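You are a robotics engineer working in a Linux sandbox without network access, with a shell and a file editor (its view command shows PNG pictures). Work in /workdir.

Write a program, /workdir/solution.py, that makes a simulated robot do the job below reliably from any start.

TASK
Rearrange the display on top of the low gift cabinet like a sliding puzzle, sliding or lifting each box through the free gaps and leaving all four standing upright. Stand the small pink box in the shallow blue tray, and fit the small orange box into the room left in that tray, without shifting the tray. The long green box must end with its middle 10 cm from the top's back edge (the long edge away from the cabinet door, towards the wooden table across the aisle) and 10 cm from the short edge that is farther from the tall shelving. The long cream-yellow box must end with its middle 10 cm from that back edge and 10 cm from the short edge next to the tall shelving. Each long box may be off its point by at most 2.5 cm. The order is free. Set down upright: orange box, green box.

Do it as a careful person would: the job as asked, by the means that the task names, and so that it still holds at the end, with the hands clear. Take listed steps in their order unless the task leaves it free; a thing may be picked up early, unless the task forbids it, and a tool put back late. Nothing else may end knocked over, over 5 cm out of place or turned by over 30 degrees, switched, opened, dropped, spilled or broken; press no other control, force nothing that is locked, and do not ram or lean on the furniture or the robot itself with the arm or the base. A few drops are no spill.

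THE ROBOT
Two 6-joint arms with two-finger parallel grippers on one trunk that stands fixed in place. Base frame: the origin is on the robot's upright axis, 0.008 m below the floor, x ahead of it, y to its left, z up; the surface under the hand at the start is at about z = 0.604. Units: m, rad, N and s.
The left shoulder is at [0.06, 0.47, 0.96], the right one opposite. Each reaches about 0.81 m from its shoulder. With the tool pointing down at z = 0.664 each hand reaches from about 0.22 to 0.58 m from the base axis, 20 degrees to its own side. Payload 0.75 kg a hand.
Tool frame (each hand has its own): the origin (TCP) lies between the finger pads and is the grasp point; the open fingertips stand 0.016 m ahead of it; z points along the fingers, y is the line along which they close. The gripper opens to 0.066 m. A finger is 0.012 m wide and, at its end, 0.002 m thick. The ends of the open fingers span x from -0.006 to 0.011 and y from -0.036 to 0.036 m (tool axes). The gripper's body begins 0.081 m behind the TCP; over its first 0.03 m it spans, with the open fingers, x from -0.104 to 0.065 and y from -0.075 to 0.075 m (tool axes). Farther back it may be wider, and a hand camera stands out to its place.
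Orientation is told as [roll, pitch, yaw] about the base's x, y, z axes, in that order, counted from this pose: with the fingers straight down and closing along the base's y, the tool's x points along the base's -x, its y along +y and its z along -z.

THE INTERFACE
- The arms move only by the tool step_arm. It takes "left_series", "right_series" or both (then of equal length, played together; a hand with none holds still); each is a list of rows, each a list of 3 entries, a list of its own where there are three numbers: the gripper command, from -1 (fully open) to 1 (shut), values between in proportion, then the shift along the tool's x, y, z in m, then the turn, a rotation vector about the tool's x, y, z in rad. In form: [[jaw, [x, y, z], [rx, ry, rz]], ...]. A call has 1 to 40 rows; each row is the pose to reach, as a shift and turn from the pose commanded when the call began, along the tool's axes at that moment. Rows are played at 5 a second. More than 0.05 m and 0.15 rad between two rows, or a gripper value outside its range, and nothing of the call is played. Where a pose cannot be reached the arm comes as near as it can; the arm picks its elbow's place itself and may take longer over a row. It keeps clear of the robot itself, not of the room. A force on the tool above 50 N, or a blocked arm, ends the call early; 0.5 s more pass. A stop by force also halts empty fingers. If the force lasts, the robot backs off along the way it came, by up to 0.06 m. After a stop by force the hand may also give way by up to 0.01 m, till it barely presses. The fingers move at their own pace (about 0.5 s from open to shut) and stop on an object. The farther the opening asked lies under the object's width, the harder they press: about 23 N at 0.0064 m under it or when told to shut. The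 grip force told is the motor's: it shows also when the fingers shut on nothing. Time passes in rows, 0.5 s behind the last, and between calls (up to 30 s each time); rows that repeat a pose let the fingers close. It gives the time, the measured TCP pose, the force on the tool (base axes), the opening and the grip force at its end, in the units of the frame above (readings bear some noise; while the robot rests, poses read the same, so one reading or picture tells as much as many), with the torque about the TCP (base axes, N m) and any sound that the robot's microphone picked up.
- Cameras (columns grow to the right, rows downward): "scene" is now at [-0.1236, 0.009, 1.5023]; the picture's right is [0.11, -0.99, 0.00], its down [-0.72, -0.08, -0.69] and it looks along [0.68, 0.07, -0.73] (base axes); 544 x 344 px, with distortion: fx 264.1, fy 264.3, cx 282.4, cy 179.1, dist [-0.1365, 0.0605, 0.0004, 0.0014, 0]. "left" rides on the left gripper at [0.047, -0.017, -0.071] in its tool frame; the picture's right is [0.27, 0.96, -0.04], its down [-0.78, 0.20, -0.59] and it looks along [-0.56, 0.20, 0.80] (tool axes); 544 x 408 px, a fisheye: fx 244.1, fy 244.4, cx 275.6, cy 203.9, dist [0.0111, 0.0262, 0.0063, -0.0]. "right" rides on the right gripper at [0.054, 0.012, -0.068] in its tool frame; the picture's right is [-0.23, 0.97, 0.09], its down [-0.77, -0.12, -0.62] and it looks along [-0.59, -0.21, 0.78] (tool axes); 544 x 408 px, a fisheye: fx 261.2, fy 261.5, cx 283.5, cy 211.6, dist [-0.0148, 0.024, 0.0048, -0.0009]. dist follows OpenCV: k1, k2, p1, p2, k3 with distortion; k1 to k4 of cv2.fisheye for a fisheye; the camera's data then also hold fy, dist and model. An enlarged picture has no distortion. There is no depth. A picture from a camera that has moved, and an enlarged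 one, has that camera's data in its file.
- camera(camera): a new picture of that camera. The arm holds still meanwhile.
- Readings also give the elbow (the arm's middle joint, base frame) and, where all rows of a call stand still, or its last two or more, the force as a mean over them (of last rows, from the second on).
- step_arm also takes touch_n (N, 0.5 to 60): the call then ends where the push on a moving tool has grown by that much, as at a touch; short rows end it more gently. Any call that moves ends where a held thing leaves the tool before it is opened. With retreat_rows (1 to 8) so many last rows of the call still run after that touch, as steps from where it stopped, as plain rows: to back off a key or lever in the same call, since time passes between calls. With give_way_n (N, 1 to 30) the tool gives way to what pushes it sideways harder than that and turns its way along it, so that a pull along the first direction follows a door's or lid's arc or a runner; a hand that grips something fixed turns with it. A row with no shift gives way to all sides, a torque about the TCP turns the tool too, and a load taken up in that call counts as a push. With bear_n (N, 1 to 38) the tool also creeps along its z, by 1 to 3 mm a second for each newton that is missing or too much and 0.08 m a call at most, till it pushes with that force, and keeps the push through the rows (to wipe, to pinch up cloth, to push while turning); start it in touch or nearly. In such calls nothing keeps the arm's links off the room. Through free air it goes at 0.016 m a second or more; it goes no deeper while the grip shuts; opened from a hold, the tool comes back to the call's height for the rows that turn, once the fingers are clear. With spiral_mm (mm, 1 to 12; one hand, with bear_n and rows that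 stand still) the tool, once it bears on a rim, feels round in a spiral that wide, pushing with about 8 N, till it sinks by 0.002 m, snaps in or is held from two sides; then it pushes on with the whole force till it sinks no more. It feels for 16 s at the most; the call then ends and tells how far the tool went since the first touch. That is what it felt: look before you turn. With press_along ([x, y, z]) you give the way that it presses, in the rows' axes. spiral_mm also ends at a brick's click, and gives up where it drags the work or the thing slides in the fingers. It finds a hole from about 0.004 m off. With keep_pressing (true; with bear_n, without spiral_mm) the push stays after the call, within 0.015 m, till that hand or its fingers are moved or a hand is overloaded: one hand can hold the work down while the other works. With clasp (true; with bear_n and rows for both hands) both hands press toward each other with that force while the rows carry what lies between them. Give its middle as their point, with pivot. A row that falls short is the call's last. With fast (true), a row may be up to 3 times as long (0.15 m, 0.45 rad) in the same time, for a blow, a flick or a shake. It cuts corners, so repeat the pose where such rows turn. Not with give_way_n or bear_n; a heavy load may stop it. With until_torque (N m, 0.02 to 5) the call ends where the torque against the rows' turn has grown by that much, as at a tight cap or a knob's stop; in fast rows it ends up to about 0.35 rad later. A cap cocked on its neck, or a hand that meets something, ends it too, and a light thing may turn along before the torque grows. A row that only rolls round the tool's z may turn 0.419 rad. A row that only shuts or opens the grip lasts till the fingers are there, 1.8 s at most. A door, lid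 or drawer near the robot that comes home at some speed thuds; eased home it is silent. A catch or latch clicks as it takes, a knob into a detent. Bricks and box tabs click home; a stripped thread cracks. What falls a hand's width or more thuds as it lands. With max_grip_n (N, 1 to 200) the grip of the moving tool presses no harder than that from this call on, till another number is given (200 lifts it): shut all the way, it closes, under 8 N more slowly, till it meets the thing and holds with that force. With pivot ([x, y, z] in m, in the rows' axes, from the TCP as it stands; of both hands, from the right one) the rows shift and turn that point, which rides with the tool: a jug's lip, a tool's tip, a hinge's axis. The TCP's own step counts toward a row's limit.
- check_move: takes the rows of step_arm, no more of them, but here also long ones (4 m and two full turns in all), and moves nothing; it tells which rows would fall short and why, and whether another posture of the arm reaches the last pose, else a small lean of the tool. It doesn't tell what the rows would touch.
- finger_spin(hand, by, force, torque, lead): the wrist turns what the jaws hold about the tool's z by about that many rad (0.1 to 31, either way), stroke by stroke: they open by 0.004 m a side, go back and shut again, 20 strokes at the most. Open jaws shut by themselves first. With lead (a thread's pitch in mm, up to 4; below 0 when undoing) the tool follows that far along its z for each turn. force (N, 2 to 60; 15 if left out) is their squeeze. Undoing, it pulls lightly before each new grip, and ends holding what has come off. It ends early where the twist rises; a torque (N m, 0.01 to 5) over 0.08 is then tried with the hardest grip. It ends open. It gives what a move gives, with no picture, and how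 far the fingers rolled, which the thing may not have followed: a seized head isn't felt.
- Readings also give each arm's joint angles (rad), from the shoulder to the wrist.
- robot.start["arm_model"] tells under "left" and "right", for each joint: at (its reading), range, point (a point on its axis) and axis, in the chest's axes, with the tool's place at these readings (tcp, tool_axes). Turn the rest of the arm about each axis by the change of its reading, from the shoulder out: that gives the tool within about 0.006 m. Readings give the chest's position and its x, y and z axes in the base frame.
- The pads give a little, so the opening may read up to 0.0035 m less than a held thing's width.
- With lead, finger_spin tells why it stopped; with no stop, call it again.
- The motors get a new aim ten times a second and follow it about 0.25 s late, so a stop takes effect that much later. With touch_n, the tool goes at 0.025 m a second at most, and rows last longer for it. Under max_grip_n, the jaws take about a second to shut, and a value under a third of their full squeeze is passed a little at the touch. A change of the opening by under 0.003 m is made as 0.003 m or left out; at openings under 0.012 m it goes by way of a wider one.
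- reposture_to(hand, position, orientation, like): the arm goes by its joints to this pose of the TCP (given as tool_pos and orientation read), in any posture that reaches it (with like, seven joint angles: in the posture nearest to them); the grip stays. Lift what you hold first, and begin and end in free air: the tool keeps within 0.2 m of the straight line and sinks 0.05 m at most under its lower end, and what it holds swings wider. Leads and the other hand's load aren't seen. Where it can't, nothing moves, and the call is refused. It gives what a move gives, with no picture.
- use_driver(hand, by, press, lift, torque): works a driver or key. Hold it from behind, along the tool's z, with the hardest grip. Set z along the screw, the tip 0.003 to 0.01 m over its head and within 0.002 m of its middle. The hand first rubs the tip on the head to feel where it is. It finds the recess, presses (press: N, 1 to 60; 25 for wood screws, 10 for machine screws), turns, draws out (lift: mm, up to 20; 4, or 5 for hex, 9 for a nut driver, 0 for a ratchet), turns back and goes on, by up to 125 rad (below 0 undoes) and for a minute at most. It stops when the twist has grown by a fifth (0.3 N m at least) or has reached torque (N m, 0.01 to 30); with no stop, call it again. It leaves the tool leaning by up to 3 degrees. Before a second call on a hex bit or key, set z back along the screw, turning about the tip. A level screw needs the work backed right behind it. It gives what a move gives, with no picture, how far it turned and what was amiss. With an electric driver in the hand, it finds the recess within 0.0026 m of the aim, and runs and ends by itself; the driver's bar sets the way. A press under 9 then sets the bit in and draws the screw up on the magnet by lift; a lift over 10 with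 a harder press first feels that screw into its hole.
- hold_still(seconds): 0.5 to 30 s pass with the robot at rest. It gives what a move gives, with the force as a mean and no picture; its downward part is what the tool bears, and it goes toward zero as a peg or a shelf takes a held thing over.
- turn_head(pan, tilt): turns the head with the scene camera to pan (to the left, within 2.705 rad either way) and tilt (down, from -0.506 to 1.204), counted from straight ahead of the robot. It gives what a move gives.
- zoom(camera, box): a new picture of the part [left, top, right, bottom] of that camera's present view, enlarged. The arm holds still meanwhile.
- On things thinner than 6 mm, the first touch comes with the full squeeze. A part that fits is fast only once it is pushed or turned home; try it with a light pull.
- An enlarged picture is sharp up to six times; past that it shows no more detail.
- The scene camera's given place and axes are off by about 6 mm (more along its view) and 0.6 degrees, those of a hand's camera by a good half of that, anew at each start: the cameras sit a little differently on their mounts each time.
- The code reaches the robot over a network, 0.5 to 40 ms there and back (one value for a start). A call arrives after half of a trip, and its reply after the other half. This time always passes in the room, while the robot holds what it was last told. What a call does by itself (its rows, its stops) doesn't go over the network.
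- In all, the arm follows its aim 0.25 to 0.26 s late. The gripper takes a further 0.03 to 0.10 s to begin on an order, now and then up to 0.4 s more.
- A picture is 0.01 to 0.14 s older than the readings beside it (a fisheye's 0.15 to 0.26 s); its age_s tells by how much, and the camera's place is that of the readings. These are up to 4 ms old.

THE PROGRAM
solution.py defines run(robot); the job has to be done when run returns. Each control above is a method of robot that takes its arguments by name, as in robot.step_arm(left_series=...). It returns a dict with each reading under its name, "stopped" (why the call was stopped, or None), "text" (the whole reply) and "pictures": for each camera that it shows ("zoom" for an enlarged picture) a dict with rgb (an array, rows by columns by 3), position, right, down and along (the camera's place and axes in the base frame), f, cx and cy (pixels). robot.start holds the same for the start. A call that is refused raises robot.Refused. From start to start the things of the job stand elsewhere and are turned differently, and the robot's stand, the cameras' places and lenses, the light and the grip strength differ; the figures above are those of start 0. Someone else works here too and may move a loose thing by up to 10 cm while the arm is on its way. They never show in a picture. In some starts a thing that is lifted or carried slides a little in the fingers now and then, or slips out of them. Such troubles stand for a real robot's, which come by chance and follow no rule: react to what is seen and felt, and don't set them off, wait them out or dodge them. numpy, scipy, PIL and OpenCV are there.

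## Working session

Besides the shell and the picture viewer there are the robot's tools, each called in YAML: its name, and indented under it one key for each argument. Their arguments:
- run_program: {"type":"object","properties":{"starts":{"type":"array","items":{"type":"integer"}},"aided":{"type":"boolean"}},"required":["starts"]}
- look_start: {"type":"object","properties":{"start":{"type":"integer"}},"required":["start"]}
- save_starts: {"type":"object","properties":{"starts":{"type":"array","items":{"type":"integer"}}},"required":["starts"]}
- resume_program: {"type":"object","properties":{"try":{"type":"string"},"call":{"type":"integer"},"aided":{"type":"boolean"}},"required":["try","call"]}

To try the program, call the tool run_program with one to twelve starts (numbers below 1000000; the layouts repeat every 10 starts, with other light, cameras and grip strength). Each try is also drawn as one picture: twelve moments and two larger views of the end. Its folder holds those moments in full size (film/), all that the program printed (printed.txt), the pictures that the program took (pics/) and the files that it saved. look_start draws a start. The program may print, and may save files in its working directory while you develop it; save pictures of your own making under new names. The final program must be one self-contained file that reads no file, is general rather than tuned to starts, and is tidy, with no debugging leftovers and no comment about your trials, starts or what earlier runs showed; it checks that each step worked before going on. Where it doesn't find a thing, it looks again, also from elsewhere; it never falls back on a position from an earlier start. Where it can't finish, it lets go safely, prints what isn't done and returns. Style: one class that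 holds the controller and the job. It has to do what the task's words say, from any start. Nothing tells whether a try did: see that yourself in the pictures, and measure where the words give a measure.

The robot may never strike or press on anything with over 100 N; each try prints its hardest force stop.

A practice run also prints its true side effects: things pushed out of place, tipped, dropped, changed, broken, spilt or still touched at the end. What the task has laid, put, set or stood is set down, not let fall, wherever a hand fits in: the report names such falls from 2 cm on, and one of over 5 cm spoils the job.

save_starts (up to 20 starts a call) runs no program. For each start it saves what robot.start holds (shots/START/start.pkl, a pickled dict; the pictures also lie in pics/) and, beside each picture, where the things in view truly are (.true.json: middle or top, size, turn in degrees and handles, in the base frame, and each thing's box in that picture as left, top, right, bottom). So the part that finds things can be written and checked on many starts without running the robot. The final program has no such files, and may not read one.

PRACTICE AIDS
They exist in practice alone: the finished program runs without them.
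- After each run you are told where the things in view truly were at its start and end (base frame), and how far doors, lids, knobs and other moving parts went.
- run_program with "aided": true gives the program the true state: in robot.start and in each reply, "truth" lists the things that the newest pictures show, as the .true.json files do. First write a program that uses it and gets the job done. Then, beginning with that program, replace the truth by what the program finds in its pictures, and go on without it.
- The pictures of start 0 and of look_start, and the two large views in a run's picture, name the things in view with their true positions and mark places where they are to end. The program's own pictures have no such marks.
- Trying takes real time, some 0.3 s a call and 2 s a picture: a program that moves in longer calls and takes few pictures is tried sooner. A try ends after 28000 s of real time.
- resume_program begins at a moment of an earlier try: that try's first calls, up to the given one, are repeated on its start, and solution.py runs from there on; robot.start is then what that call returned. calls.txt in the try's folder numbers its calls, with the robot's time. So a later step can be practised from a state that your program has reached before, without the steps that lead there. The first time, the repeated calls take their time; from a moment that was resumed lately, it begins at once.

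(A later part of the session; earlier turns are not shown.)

View /workdir/pics/a.png

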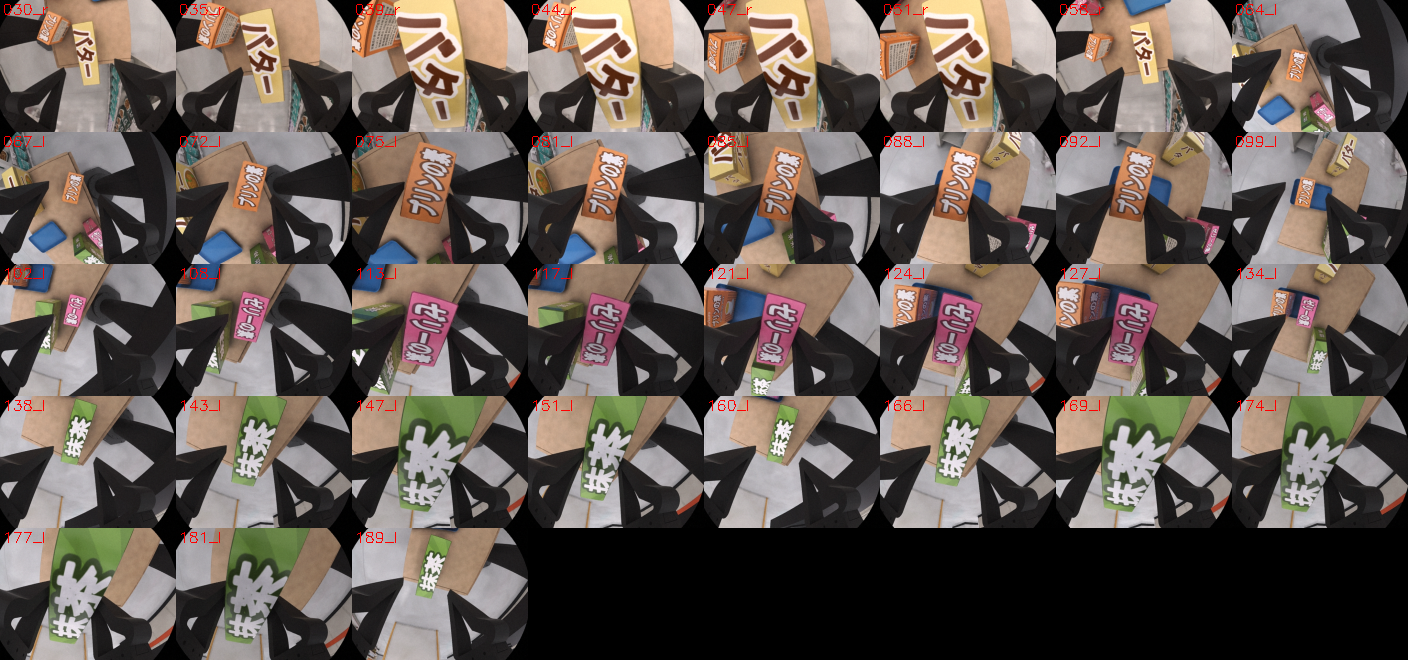

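View /workdir/pics/b.png

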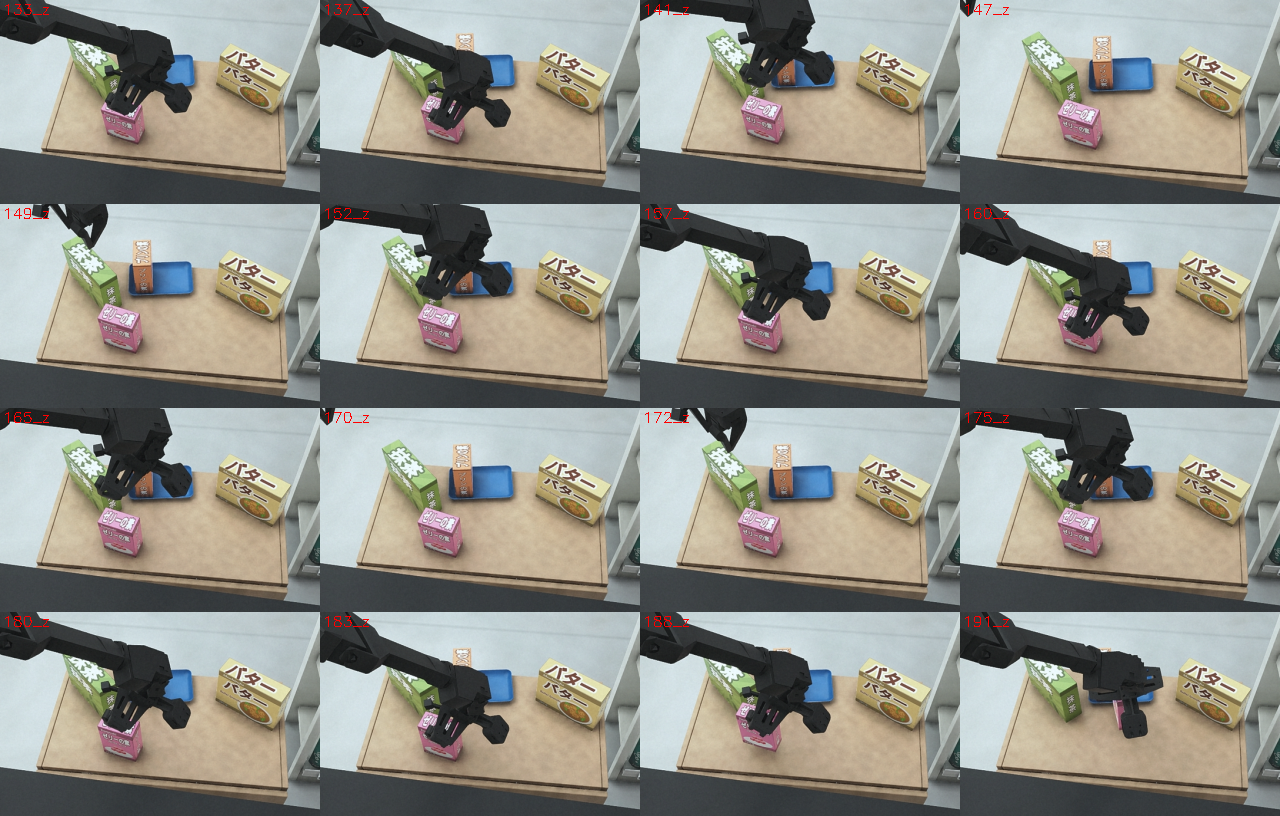

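```bash
cd /workdir && ls && cmp solution.py old/solution_038.py && wc -l src/*.py && cat build.sh && cat lg.sh
```

```text
__pycache__
build.sh
cams.pkl
chk.py
dev.py
drives.pkl
ed.py
exp1.py
exp2.py
handerr.pkl
lay.py
lg.sh
mkpal.py
mkpix.py
mksurvey.py
mkx.py
mont.py
old
pal.pkl
pics
pix.pkl
runs
shots
solution.py
src
start0
survey.pkl
t1.py
t10.py
t11.py
t12.py
t13.py
t14.py
t15.py
t16.py
t17.py
t18.py
t19.py
t2.py
t20.py
t21.py
t22.py
t23.py
t24.py
t25.py
t26.py
t27.py
t28.py
t3.py
t4.py
t5.py
t6.py
t7.py
t8.py
t9.py
v15.py
v17.py
v18.py
v19.py
v20.py
v21.py
v22.py
vl.py
  109 src/a_head.py
  141 src/b_vision.py
   59 src/c_arm.py
  105 src/d_model.py
  270 src/e_fit.py
  285 src/f_plan.py
  371 src/g_job.py
   96 src/z_dev.py
 1436 total
#!/bin/sh
cd /workdir; if [ "$1" = final ]; then cat src/[a-y]_*.py > solution.py; else cat src/[a-z]_*.py > solution.py; fi; python3 -m py_compile solution.py && wc -l solution.py
#!/bin/sh
# lg.sh run pattern before after
f=$(ls runs/$1/dev.txt runs/$1/*/dev.txt 2>/dev/null | head -1)
sed -e 's/slack \[[^]]*\]//' -e 's/cpu[0-9.]* //' -e 's/ dq \[[^]]*\]//' -e 's/  */ /g' $f | grep -m1 -B$3 -A$4 -e "$2" | cut -c1-${5:-230}
```

```bash
cd /workdir && sed -n 1,480p solution.py
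```

```text
"""Rearranges the four boxes on the gift cabinet.

A wire model of the cabinet, the tray and the boxes is fitted to the pictures of the head and hand
cameras. The same fit tells where a hand truly is, so each grasp and each setting down is steered by
sight. The boxes travel low, through the free gaps.
"""
import heapq
import itertools
from types import SimpleNamespace

import cv2
import numpy as np
from scipy import ndimage
from scipy.spatial.transform import Rotation

HANDS = ("left", "right")
SMALL, LONG = ("pink", "orange"), ("green", "cream")
BOXES = SMALL + LONG
THINGS = ("tray",) + BOXES
BODIES = ("cabinet",) + THINGS
EDGE_DISTANCE, TOLERANCE = 0.1, 0.025

# Nominal length, width and height. The room's scale and each thing's own are measured.
SIZES = {"cabinet": (0.6, 0.32, 0.61), "tray": (0.17, 0.11, 0.014),
         "pink": (0.085, 0.045, 0.11), "orange": (0.085, 0.045, 0.11),
         "green": (0.17, 0.05, 0.12), "cream": (0.17, 0.05, 0.12)}
# Hue range in degrees and least saturation, in the plane of log(R/G) and log(G/B).
COLOURS = {"tray": (198, 270, 0.3), "pink": (275, 362, 0.2), "orange": (10, 61, 0.24),
           "green": (96, 150, 0.2), "cream": (63, 94, 0.15)}
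WOOD, WOOD_HUE = np.float32([0.155, 0.18]), 55
BURNT = 248
FLOOR, TRAY_FLOOR = 0.008, 0.004
DOWN = np.diag([-1.0, 1.0, -1.0, 1.0])


# ---------------------------------------------------------------- geometry

def frame(x=0.0, y=0.0, z=0.0, yaw=0.0):
    """Upright frames; the arguments may be arrays."""
    x, y, z, yaw = np.broadcast_arrays(x, y, z, yaw)
    out = np.zeros(x.shape + (4, 4))
    out[..., 0, 0] = out[..., 1, 1] = np.cos(yaw)
    out[..., 1, 0], out[..., 0, 1] = np.sin(yaw), -np.sin(yaw)
    out[..., 0, 3], out[..., 1, 3], out[..., 2, 3] = x, y, z
    out[..., 2, 2] = out[..., 3, 3] = 1
    return out


def pitch(angle):
    """Frames turned about y."""
    order = [1, 2, 0, 3]
    return frame(yaw=angle)[..., order, :][..., order]


def motion(shift=(0, 0, 0), turn=(0, 0, 0)):
    out = np.eye(4)
    out[:3, :3] = cv2.Rodrigues(np.array(turn, float))[0]
    out[:3, 3] = shift
    return out


def inverse(pose):
    return np.linalg.inv(pose)


def rotvec(matrix):
    return Rotation.from_matrix(matrix[..., :3, :3]).as_rotvec()


def carry(pose, points):
    return points @ np.swapaxes(pose[..., :3, :3], -1, -2) + pose[..., None, :3, 3]


def heading(pose):
    return np.arctan2(pose[1, 0], pose[0, 0])


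def tilt(pose):
    return np.arccos(np.clip(pose[2, 2], -1, 1))


def apart(first, second):
    """The distance and the angle between poses."""
    cosine = (np.sum((first * second)[..., :3, :3], (-1, -2)) - 1) / 2
    return np.linalg.norm((first - second)[..., :3, 3], axis=-1), np.arccos(np.clip(cosine, -1, 1))


def between(start, end, shares):
    """Poses at these shares of the straight way from one pose to another."""
    step = inverse(start) @ end
    return [start @ motion(share * step[:3, 3], share * rotvec(step)) for share in shares]


def lattice(*axes):
    return np.array(list(itertools.product(*axes)), float)


def wrap(angle, period=2 * np.pi):
    return (angle + period / 2) % period - period / 2


def ramp(value, low, high):
    return np.clip((value - low) / (high - low), 0, 1)


def easing(count):
    """Shares of a way after each of so many steps, with a gentle start and stop."""
    steps = np.minimum(np.minimum(np.arange(1, count + 1), np.arange(count, 0, -1)), 2)
    return np.cumsum(steps) / steps.sum()


# ---------------------------------------------------------------- pictures

def camera_pose(picture):
    return np.vstack([np.column_stack([picture[k] for k in ("right", "down", "along", "position")]), (0, 0, 0, 1)])


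def project(view, points):
    """Pixels of points that are given in the camera's frame."""
    if view.fisheye is None:
        flat = points[..., :2] / np.maximum(points[..., 2:], 1e-3)
    else:
        radius = np.linalg.norm(points[..., :2], axis=-1, keepdims=True) + 1e-9
        angle = np.arctan2(radius, points[..., 2:])
        flat = points[..., :2] / radius * angle * np.polyval(view.fisheye, np.minimum(angle, 1.5) ** 2)
    return flat * view.focus + view.centre


def rays(view, pixels):
    flat = (np.asarray(pixels, float) - view.centre) / view.focus
    if view.fisheye is None:
        return np.concatenate([flat, np.ones_like(flat[..., :1])], -1)
    radius = np.linalg.norm(flat, axis=-1, keepdims=True) + 1e-9
    table = np.linspace(0, 1.5, 100)
    angle = np.interp(radius, table * np.polyval(view.fisheye, table ** 2), table)
    return np.concatenate([flat / radius * np.sin(angle), np.cos(angle)], -1)


def disc(radius):
    return cv2.getStructuringElement(cv2.MORPH_ELLIPSE, (2 * radius + 1,) * 2)


def commonest(chroma, guess, spread):
    """The densest colour near a guess, or the guess if there is none."""
    near = chroma[np.linalg.norm(chroma - guess, axis=1) < spread]
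    if len(near) < 300:
        return np.array(guess, np.float32)
    bins = [np.linspace(g - spread, g + spread, 31) for g in guess]
    density = ndimage.gaussian_filter(np.histogram2d(*near.T, bins)[0], 1.5)
    peak = np.unravel_index(density.argmax(), density.shape)
    return np.array([b[i] + spread / 30 for b, i in zip(bins, peak)], np.float32)


def hue_of(chroma):
    return (np.degrees(np.arctan2(chroma[..., 1], chroma[..., 0])) - 5) % 360 + 5


def chroma_of(rgb):
    return -np.diff(np.log(rgb + 8), axis=-1)


def roughness(rgb, radius):
    return cv2.morphologyEx(np.log(rgb[..., 1] + 8), cv2.MORPH_GRADIENT, disc(radius))


def bare_view(picture):
    """A picture with its camera's pose and lens."""
    fisheye = np.r_[np.array(picture["dist"])[::-1], 1.0] if picture.get("model") == "fisheye" else None
    return SimpleNamespace(rgb=cv2.GaussianBlur(np.asarray(picture["rgb"], np.float32), (0, 0), 0.8),
                           pose=camera_pose(picture), centre=np.array([picture["cx"], picture["cy"]]),
                           focus=np.array([picture["f"], picture.get("fy", picture["f"])]), fisheye=fisheye)


def plain_pixels(picture):
    """The colours of a picture's bright and even pixels: of all, and of those that look down within reach."""
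    view = bare_view(picture)
    light = view.rgb.mean(2)
    plain = (roughness(view.rgb, 2) < 0.11) & (light > 0.55 * np.percentile(light, 90))
    eye, sights = view.pose[:3, 3], rays(view, np.argwhere(plain)[:, ::-1]) @ view.pose[:3, :3].T
    spots = eye + sights * (SIZES["cabinet"][2] - eye[2]) / np.minimum(sights[:, 2:], -1e-3)
    return view.rgb[plain], view.rgb[plain][np.linalg.norm(spots[:, :2], axis=1) < 0.9]


def find_palette(pictures):
    """How one camera shows the grey floor and the cabinet's wood."""
    everywhere, near = map(np.vstack, zip(*map(plain_pixels, pictures)))
    grey = commonest(chroma_of(everywhere), (0.0, -0.03), 0.22)
    # Where wood fills most of the view, the floor is the cooler of two common colours.
    cooler = commonest(chroma_of(everywhere), grey - WOOD, 0.11)
    if np.mean(np.linalg.norm(chroma_of(everywhere) - cooler, axis=1) < 0.03) > 0.08:
        grey = cooler
    wood = commonest(chroma_of(near), grey + 1.15 * WOOD, 0.145)
    wooden = near[np.linalg.norm(chroma_of(near) - wood, axis=1) < 0.04]
    level = np.percentile((wooden if len(wooden) > 300 else everywhere).mean(1), 75)
    return SimpleNamespace(grey=grey, wood=wood - grey, level=level, overexposed=np.mean(near.min(1) > BURNT) > 0.3)


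def restored(rgb, palette):
    """For an overexposed camera, the picture with the wood's burnt-out red and green reckoned from its blue."""
    red_to_green, green_to_blue = palette.grey + palette.wood
    as_wood = (rgb[..., 2:] + 8) * np.exp(np.float32([red_to_green + green_to_blue, green_to_blue, 0])) - 8
    burnt = (rgb > BURNT) & (rgb[..., :1] > BURNT) & (rgb[..., 2:] < BURNT)
    return np.where(palette.overexposed & burnt, np.maximum(rgb, as_wood), rgb)


def make_view(camera, picture, palette):
    """A picture with its lens, and for each body a map of the pixels that have its colour."""
    view = SimpleNamespace(camera=camera, **vars(bare_view(picture)))
    vividness = np.sqrt(np.linalg.norm(palette.wood) / np.linalg.norm(WOOD))
    chroma, wood = (chroma_of(restored(view.rgb, palette)) - palette.grey) / vividness, palette.wood / vividness
    strength, light = np.linalg.norm(chroma, axis=2), view.rgb.mean(2) / palette.level
    # Shade deepens the wood's colour, and bright light pales the orange box's.
    warmth = chroma @ wood / (wood @ wood)
    excess = warmth - np.interp(light, (0.5, 0.8, 1.0), (2.0, 1.7, 1.45))
    redness = chroma @ np.array([wood[1], -wood[0]]) / np.linalg.norm(wood)
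    leeway = np.interp(light, (0.6, 1.0), (0.1, 0.05))
    wooden = (ramp(redness - leeway, 0.015, -0.015) * ramp(redness, -0.065, -0.035)
              * ramp(warmth, 0.35, 0.65) * ramp(excess, 0.15, -0.15))
    dark = light < np.select([(strength < 0.16) & (wooden < 0.5), strength < 0.25], (0.47, 0.33), 0.2)
    view.robot = cv2.morphologyEx(dark.astype(np.uint8), cv2.MORPH_OPEN, disc(2)).astype(np.float32)
    hue = np.interp(hue_of(chroma - 0.15 * wood), (5, hue_of(wood), 95, 365), (5, WOOD_HUE, 95, 365))
    maps = {name: ramp(hue, low - 3, low + 3) * ramp(hue, high + 3, high - 3) * (1 - wooden)
            * ramp(strength, 0.75 * least, 1.25 * least) for name, (low, high, least) in COLOURS.items()}
    # Where green blends into the wood, it passes through the hue of cream.
    blend = maps["cream"] * cv2.dilate(cv2.morphologyEx(maps["green"], cv2.MORPH_OPEN, disc(1)), disc(2))
    maps["green"], maps["cream"], maps["cabinet"] = maps["green"] + blend, maps["cream"] - blend, wooden
    maps["room"] = np.clip(1 - sum(maps.values()), 0, 1)
    view.maps = {name: (m * (1 - view.robot)).astype(np.float32) for name, m in maps.items()}
    return view


def fingertip_shift(view, mount, gap):
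    """How far the fingertips lie from where the camera's given mount puts them, if they show clearly."""
    labels = cv2.connectedComponents(view.robot.astype(np.uint8))[1]
    dark, parts, sights = np.argwhere(labels)[:, ::-1], labels[labels > 0], []
    tips = lattice([0.008], [-gap / 2 - 0.0005, gap / 2 + 0.0005], [0.016])
    for side, tip in zip((-1, 1), tips):
        marks = tip + np.array([(0, 0, 0), (0.002, -0.001 * side, 0.001), (0, 0.008 * side, -0.03)])
        here, ahead, root = project(view, carry(inverse(mount), marks))
        near = np.linalg.norm(dark - here, axis=1) < 50
        finger = dark[near & (parts == parts[np.linalg.norm(dark - root, axis=1).argmin()])] if near.any() else []
        if len(finger) < 50:
            return None
        end = finger[np.argsort(finger @ (ahead - here))[-3:]].mean(0)
        if np.linalg.norm(end - here) > 45:
            return None
        sights.append(mount[:3, :3] @ rays(view, end))
    lengths = np.linalg.lstsq(np.transpose(sights) * (-1, 1), tips[1] - tips[0], rcond=None)[0]
    shifts = mount[:3, 3] + lengths[:, None] * sights - tips
    return shifts.mean(0) if np.linalg.norm(shifts[1] - shifts[0]) < 0.0015 else None


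# ---------------------------------------------------------------- the arms
# Joints here: the arm's bearing, the upper arm's lean, the elbow's bend, then roll, bend and roll of the wrist.

# How far the command has to lead the first three joints through their friction, going backward and forward.
# The lean needs more for each metre that the hand is out from the shoulder, and for each litre that it carries.
LEADS = ((-0.003, 0.003, -0.011), (0.003, 0.007, 0.002))
SAG_BY_REACH, SAG_BY_LOAD = (0.108, 0.025), (0.013, 0.007)
# A loaded shoulder stalls with a straighter elbow, or if it has to rise by more than this in a row.
LEAST_BEND, MOST_LIFT = 0.58, 0.012


def read_tool(reading, hand):
    turn = Rotation.from_euler("xyz", reading[hand + "_orientation"]).as_rotvec()
    return motion(reading[hand + "_tool_pos"], turn) @ DOWN


def make_arm(start, hand):
    model, tool = start["arm_model"][hand], read_tool(start, hand)
    point, at, span = (np.array(model[key], float) for key in ("point", "at", "range"))
    upper = point[3] - point[1]
    crook = np.arctan2(upper @ np.cross(model["axis"][1], (0, 0, 1)), upper[2]) - at[1]
    low, high = span[[0, 1, 3, 4, 5, 6]].T + (0, crook, -crook, 0, 0, 0)
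    return SimpleNamespace(
        hand=hand, shoulder=point[1] + start["chest position"], upper=np.linalg.norm(upper),
        fore=np.linalg.norm(point[5] - point[3]), tool=np.linalg.norm(model["tcp"] - point[5]),
        limits=(np.maximum(low + 0.03, (-np.pi, -np.pi, LEAST_BEND, -2.0, 0.2, -np.pi)), high - 0.022),
        rest=np.array([at[0] * model["axis"][0][2], -0.15, 1.7, 0, 1.45, 0]),
        mount=inverse(tool) @ camera_pose(start["pictures"][hand]),
        command=tool, jaw=-1.0, leads=np.array(LEADS), tip_shifts=[])


def tool_pose(arm, joints):
    a, b, c, d, e, f = np.moveaxis(joints, -1, 0)
    return (frame(*arm.shoulder, a) @ pitch(b) @ frame(z=arm.upper) @ pitch(c) @ frame(z=arm.fore, yaw=d)
            @ pitch(e) @ frame(z=arm.tool, yaw=f))


def joint_angles(arm, pose):
    """Joints for tool poses, elbow up. Out of reach, the elbow comes out straight."""
    wrist = pose[..., :3, 3] - arm.tool * pose[..., :3, 2] - arm.shoulder
    bearing = np.arctan2(wrist[..., 1], wrist[..., 0])
    cosine = (np.sum(wrist ** 2, -1) - arm.upper ** 2 - arm.fore ** 2) / (2 * arm.upper * arm.fore)
    bend = np.arccos(np.clip(cosine, -1, 1))
    lean = (np.arctan2(np.hypot(wrist[..., 0], wrist[..., 1]), wrist[..., 2])
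            - np.arctan2(arm.fore * np.sin(bend), arm.upper + arm.fore * np.cos(bend)))
    rest = pitch(-lean - bend) @ frame(yaw=-bearing) @ pose
    return np.stack([bearing, lean, bend, np.arctan2(rest[..., 1, 2], rest[..., 0, 2]),
                     np.arccos(np.clip(rest[..., 2, 2], -1, 1)),
                     np.arctan2(rest[..., 2, 1], -rest[..., 2, 0])], -1)


def lowered(arm, pose, depth):
    """A pose that much lower. The millimetres round the touch are the shoulder's alone, so nothing is dragged."""
    near = np.clip(depth, -0.005, 0.005)
    joints = joint_angles(arm, frame(z=near - depth) @ pose)
    joints[1] += near / np.linalg.norm(pose[:2, 3] - arm.shoulder[:2])
    return tool_pose(arm, joints)


# ---------------------------------------------------------------- the model of the scene
# A belief is a mean and a covariance over the entries below, which are given with their first spreads.
# A body's entries are x, y, lift over the cabinet's top, yaw and two tilts; a held box's count from its grip.
# A solid is the 4 x 4 matrix that takes the unit cube about the origin to a body.

SPREADS = {"scale": [0.04], "floor": [0.007], "head": [0.006] * 3 + [0.009] * 3,
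           **{name: [0.03, 0.03, 0, 0.2, 0, 0] for name in BODIES},
           **{name + " size": [0.012 * (name in THINGS)] * 3 for name in BODIES},
           **{hand + " joints": [0.018, 0.01, 0.013, 0.052, 0.025, 0.03] for hand in HANDS},
           **{hand + " mount": [0.004] * 3 + [0.006] * 3 for hand in HANDS},
           **{hand + " slack": [0.001] * 3 + [0.005] * 3 for hand in HANDS}}
SLOTS = {key: slice(end - len(spread), end)
         for (key, spread), end in zip(SPREADS.items(), itertools.accumulate(map(len, SPREADS.values())))}
DROPPED_SPREAD = (0.02, 0.02, 0.006, 0.2, 0.15, 0.15)
RESTING_DRIFT, HELD_DRIFT = (0.001, 0.001, 0, 0.015, 0, 0), (0.003, 0.0003, 0.005, 0.003, 0.003, 0.06)


def first_belief():
    spread = np.concatenate(list(SPREADS.values()))
    return SimpleNamespace(mean=0 * spread, cov=np.diag(spread ** 2), found=[], held=None, dropped=frozenset())


def variant(belief, **changes):
    return SimpleNamespace(**{**vars(belief), "mean": belief.mean.copy(), "cov": belief.cov.copy(), **changes})


def entry(belief, key):
    return belief.mean[SLOTS[key]]


def doubt(belief, key):
    return np.sqrt(np.abs(np.diag(belief.cov)[SLOTS[key]]))


def loosen(belief, key, spread):
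    belief.cov[SLOTS[key], SLOTS[key]] += np.diag(np.square(spread))


def assume(belief, key, value, spread=None):
    """Replaces all that was known of one entry."""
    belief.mean[SLOTS[key]] = value
    belief.cov[SLOTS[key]] = belief.cov[:, SLOTS[key]] = 0
    loosen(belief, key, SPREADS[key] if spread is None else spread)


def scale(belief):
    return 1 + entry(belief, "scale")[0]


def is_held(belief, name):
    return belief.held is not None and belief.held.name == name


def size(belief, name):
    nominal = scale(belief) * np.array(SIZES[name])
    if is_held(belief, name):
        # A carton gives in the grip.
        nominal[1] = belief.held.gap
    return nominal * (1 + entry(belief, name + " size"))


def top_height(belief):
    return FLOOR + entry(belief, "floor")[0] + size(belief, "cabinet")[2]


def sighted_tool(belief, arm, joints):
    """The tool's pose at these joint readings, as its camera tells it."""
    offset = entry(belief, arm.hand + " mount") + entry(belief, arm.hand + " slack")
    return tool_pose(arm, joints + entry(belief, arm.hand + " joints")) @ motion(offset[:3], offset[3:])


def foot(belief, name):
    """The frame in the middle of a thing's underside, or of the cabinet's top."""
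    x, y, lift, yaw, *tilts = entry(belief, name)
    held = belief.held
    if is_held(belief, name):
        return sighted_tool(belief, held.arm, held.joints) @ motion((x, y, lift), (*tilts, yaw)) @ held.grip
    return frame(x, y, top_height(belief) + lift, yaw) @ motion(turn=(*tilts, 0))


def solid(belief, name, pose=None):
    shape = np.diag([*size(belief, name), 1])
    shape[2, 3] = shape[2, 2] / (-2 if name == "cabinet" else 2)
    return (foot(belief, name) if pose is None else pose) @ shape


def displacement(first, second, name):
    """How far a thing's corners lie apart in two beliefs."""
    ours, theirs = (carry(solid(belief, name), lattice(*[(-0.5, 0.5)] * 3)) for belief in (first, second))
    return np.linalg.norm(ours[:, None] - theirs, axis=2).min(1).max()


def ground(belief, name, place):
    """How far over the cabinet's top a thing stands that has its middle at this place."""
    if name not in BOXES or "tray" not in belief.found:
        return 0
    return TRAY_FLOOR * (np.abs(inverse(solid(belief, "tray")) @ frame(*place))[:2, 3].max() < 0.5)


def true_camera(belief, view):
    if view.camera in HANDS:
        return sighted_tool(belief, view.arm, view.joints) @ view.arm.mount
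    return view.pose @ motion(*entry(belief, "head").reshape(2, 3))


# ---------------------------------------------------------------- fitting the model to pictures

def cube_edges(count=48):
    """Points along the unit cube's edges, with the edge's direction and its two faces' normals."""
    rows, axes = [], np.eye(3)
    for axis, a, b in itertools.product(range(3), (-1, 1), (-1, 1)):
        first, second = a * axes[(axis + 1) % 3], b * axes[(axis + 2) % 3]
        rows += [((first + second) / 2 + t * axes[axis], axes[axis], first, second)
                 for t in np.linspace(-0.46, 0.46, count)]
    return np.array(rows).transpose(1, 0, 2)


EDGES = cube_edges()
BLURS = (20, 12, 7, 4, 2, 1)
FILLING = lattice(np.linspace(-0.47, 0.47, 7), np.linspace(-0.45, 0.45, 4), (-0.45, 0.1, 0.48))


def cast(solids, eye, directions):
    """For each solid, how many lengths of each direction lie between the eye and it."""
    depths = []
    for name, solid in solids.items():
        back = inverse(solid)
        start, step = carry(back, eye[None]), directions @ back[:3, :3].T + 1e-12
        near = (-0.5 * np.sign(step) - start) / step
        enter, leave = near.max(-1), (near + 1 / np.abs(step)).min(-1)
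        hit = (enter < leave) & (enter > 0)
        if name == "tray":
            opening = (np.abs(start + step * enter[..., None])[..., :2] < 0.47).all(-1)
            enter = np.where(opening, leave - 1e-4, enter)
        depths.append(np.where(hit, enter, np.inf))
    return np.array(depths)


def first_hit(solids, eye, directions):
    depths = cast(solids, eye, directions)
    return np.where(np.isinf(depths.min(0)), "room", np.array(list(solids))[depths.argmin(0)])


def outline(view, camera, solids, name):
    """Sample points on the edges of one body that the view should show."""
    points, along, first, second = EDGES
    local = inverse(camera) @ solids[name]
    eye = inverse(local)[:3, 3]
    faces = (first @ eye > 0.5).astype(int) + (second @ eye > 0.5)
    inner = 0.99 * points
    if name == "tray":
        # Its walls flare, so its outline is the rim, less the round corners.
        faces = 1 * ((points[:, 2] > 0.49) & (np.abs(np.sum(points * along, 1)) < 0.38))
        inner = points * (0.99, 0.99, 1)
    if name == "cabinet":
        # At the front, its outline is that of the door, which stands out a little under the top.
        front = points[:, 1] < -0.49
        faces = faces * (points[:, 2] > 0) * ~(front & ((faces == 2) | (points[:, 2] < 0.49)))
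        points = points - np.outer(front, (0, 0.055, 0.019))
    spots = carry(local, points)
    pixels = project(view, spots)
    tangent = project(view, carry(local, points + 1e-3 * along)) - pixels
    speed = np.linalg.norm(tangent, axis=1) + 1e-9
    normal = tangent[:, ::-1] * (1, -1) / speed[:, None]
    normal *= np.sign(np.sum(normal * (pixels - project(view, carry(local, inner))), 1))[:, None]
    spaced = np.diff(np.cumsum(np.minimum(4 * speed, 1)) // 1, prepend=0) > 0
    keep = (faces > 0) & spaced & (spots[:, 2] > 0.3 * np.linalg.norm(spots, axis=1))
    keep &= ((pixels > 3) & (pixels < np.array(view.rgb.shape[1::-1]) - 4)).all(1)
    index = np.flatnonzero(keep)
```

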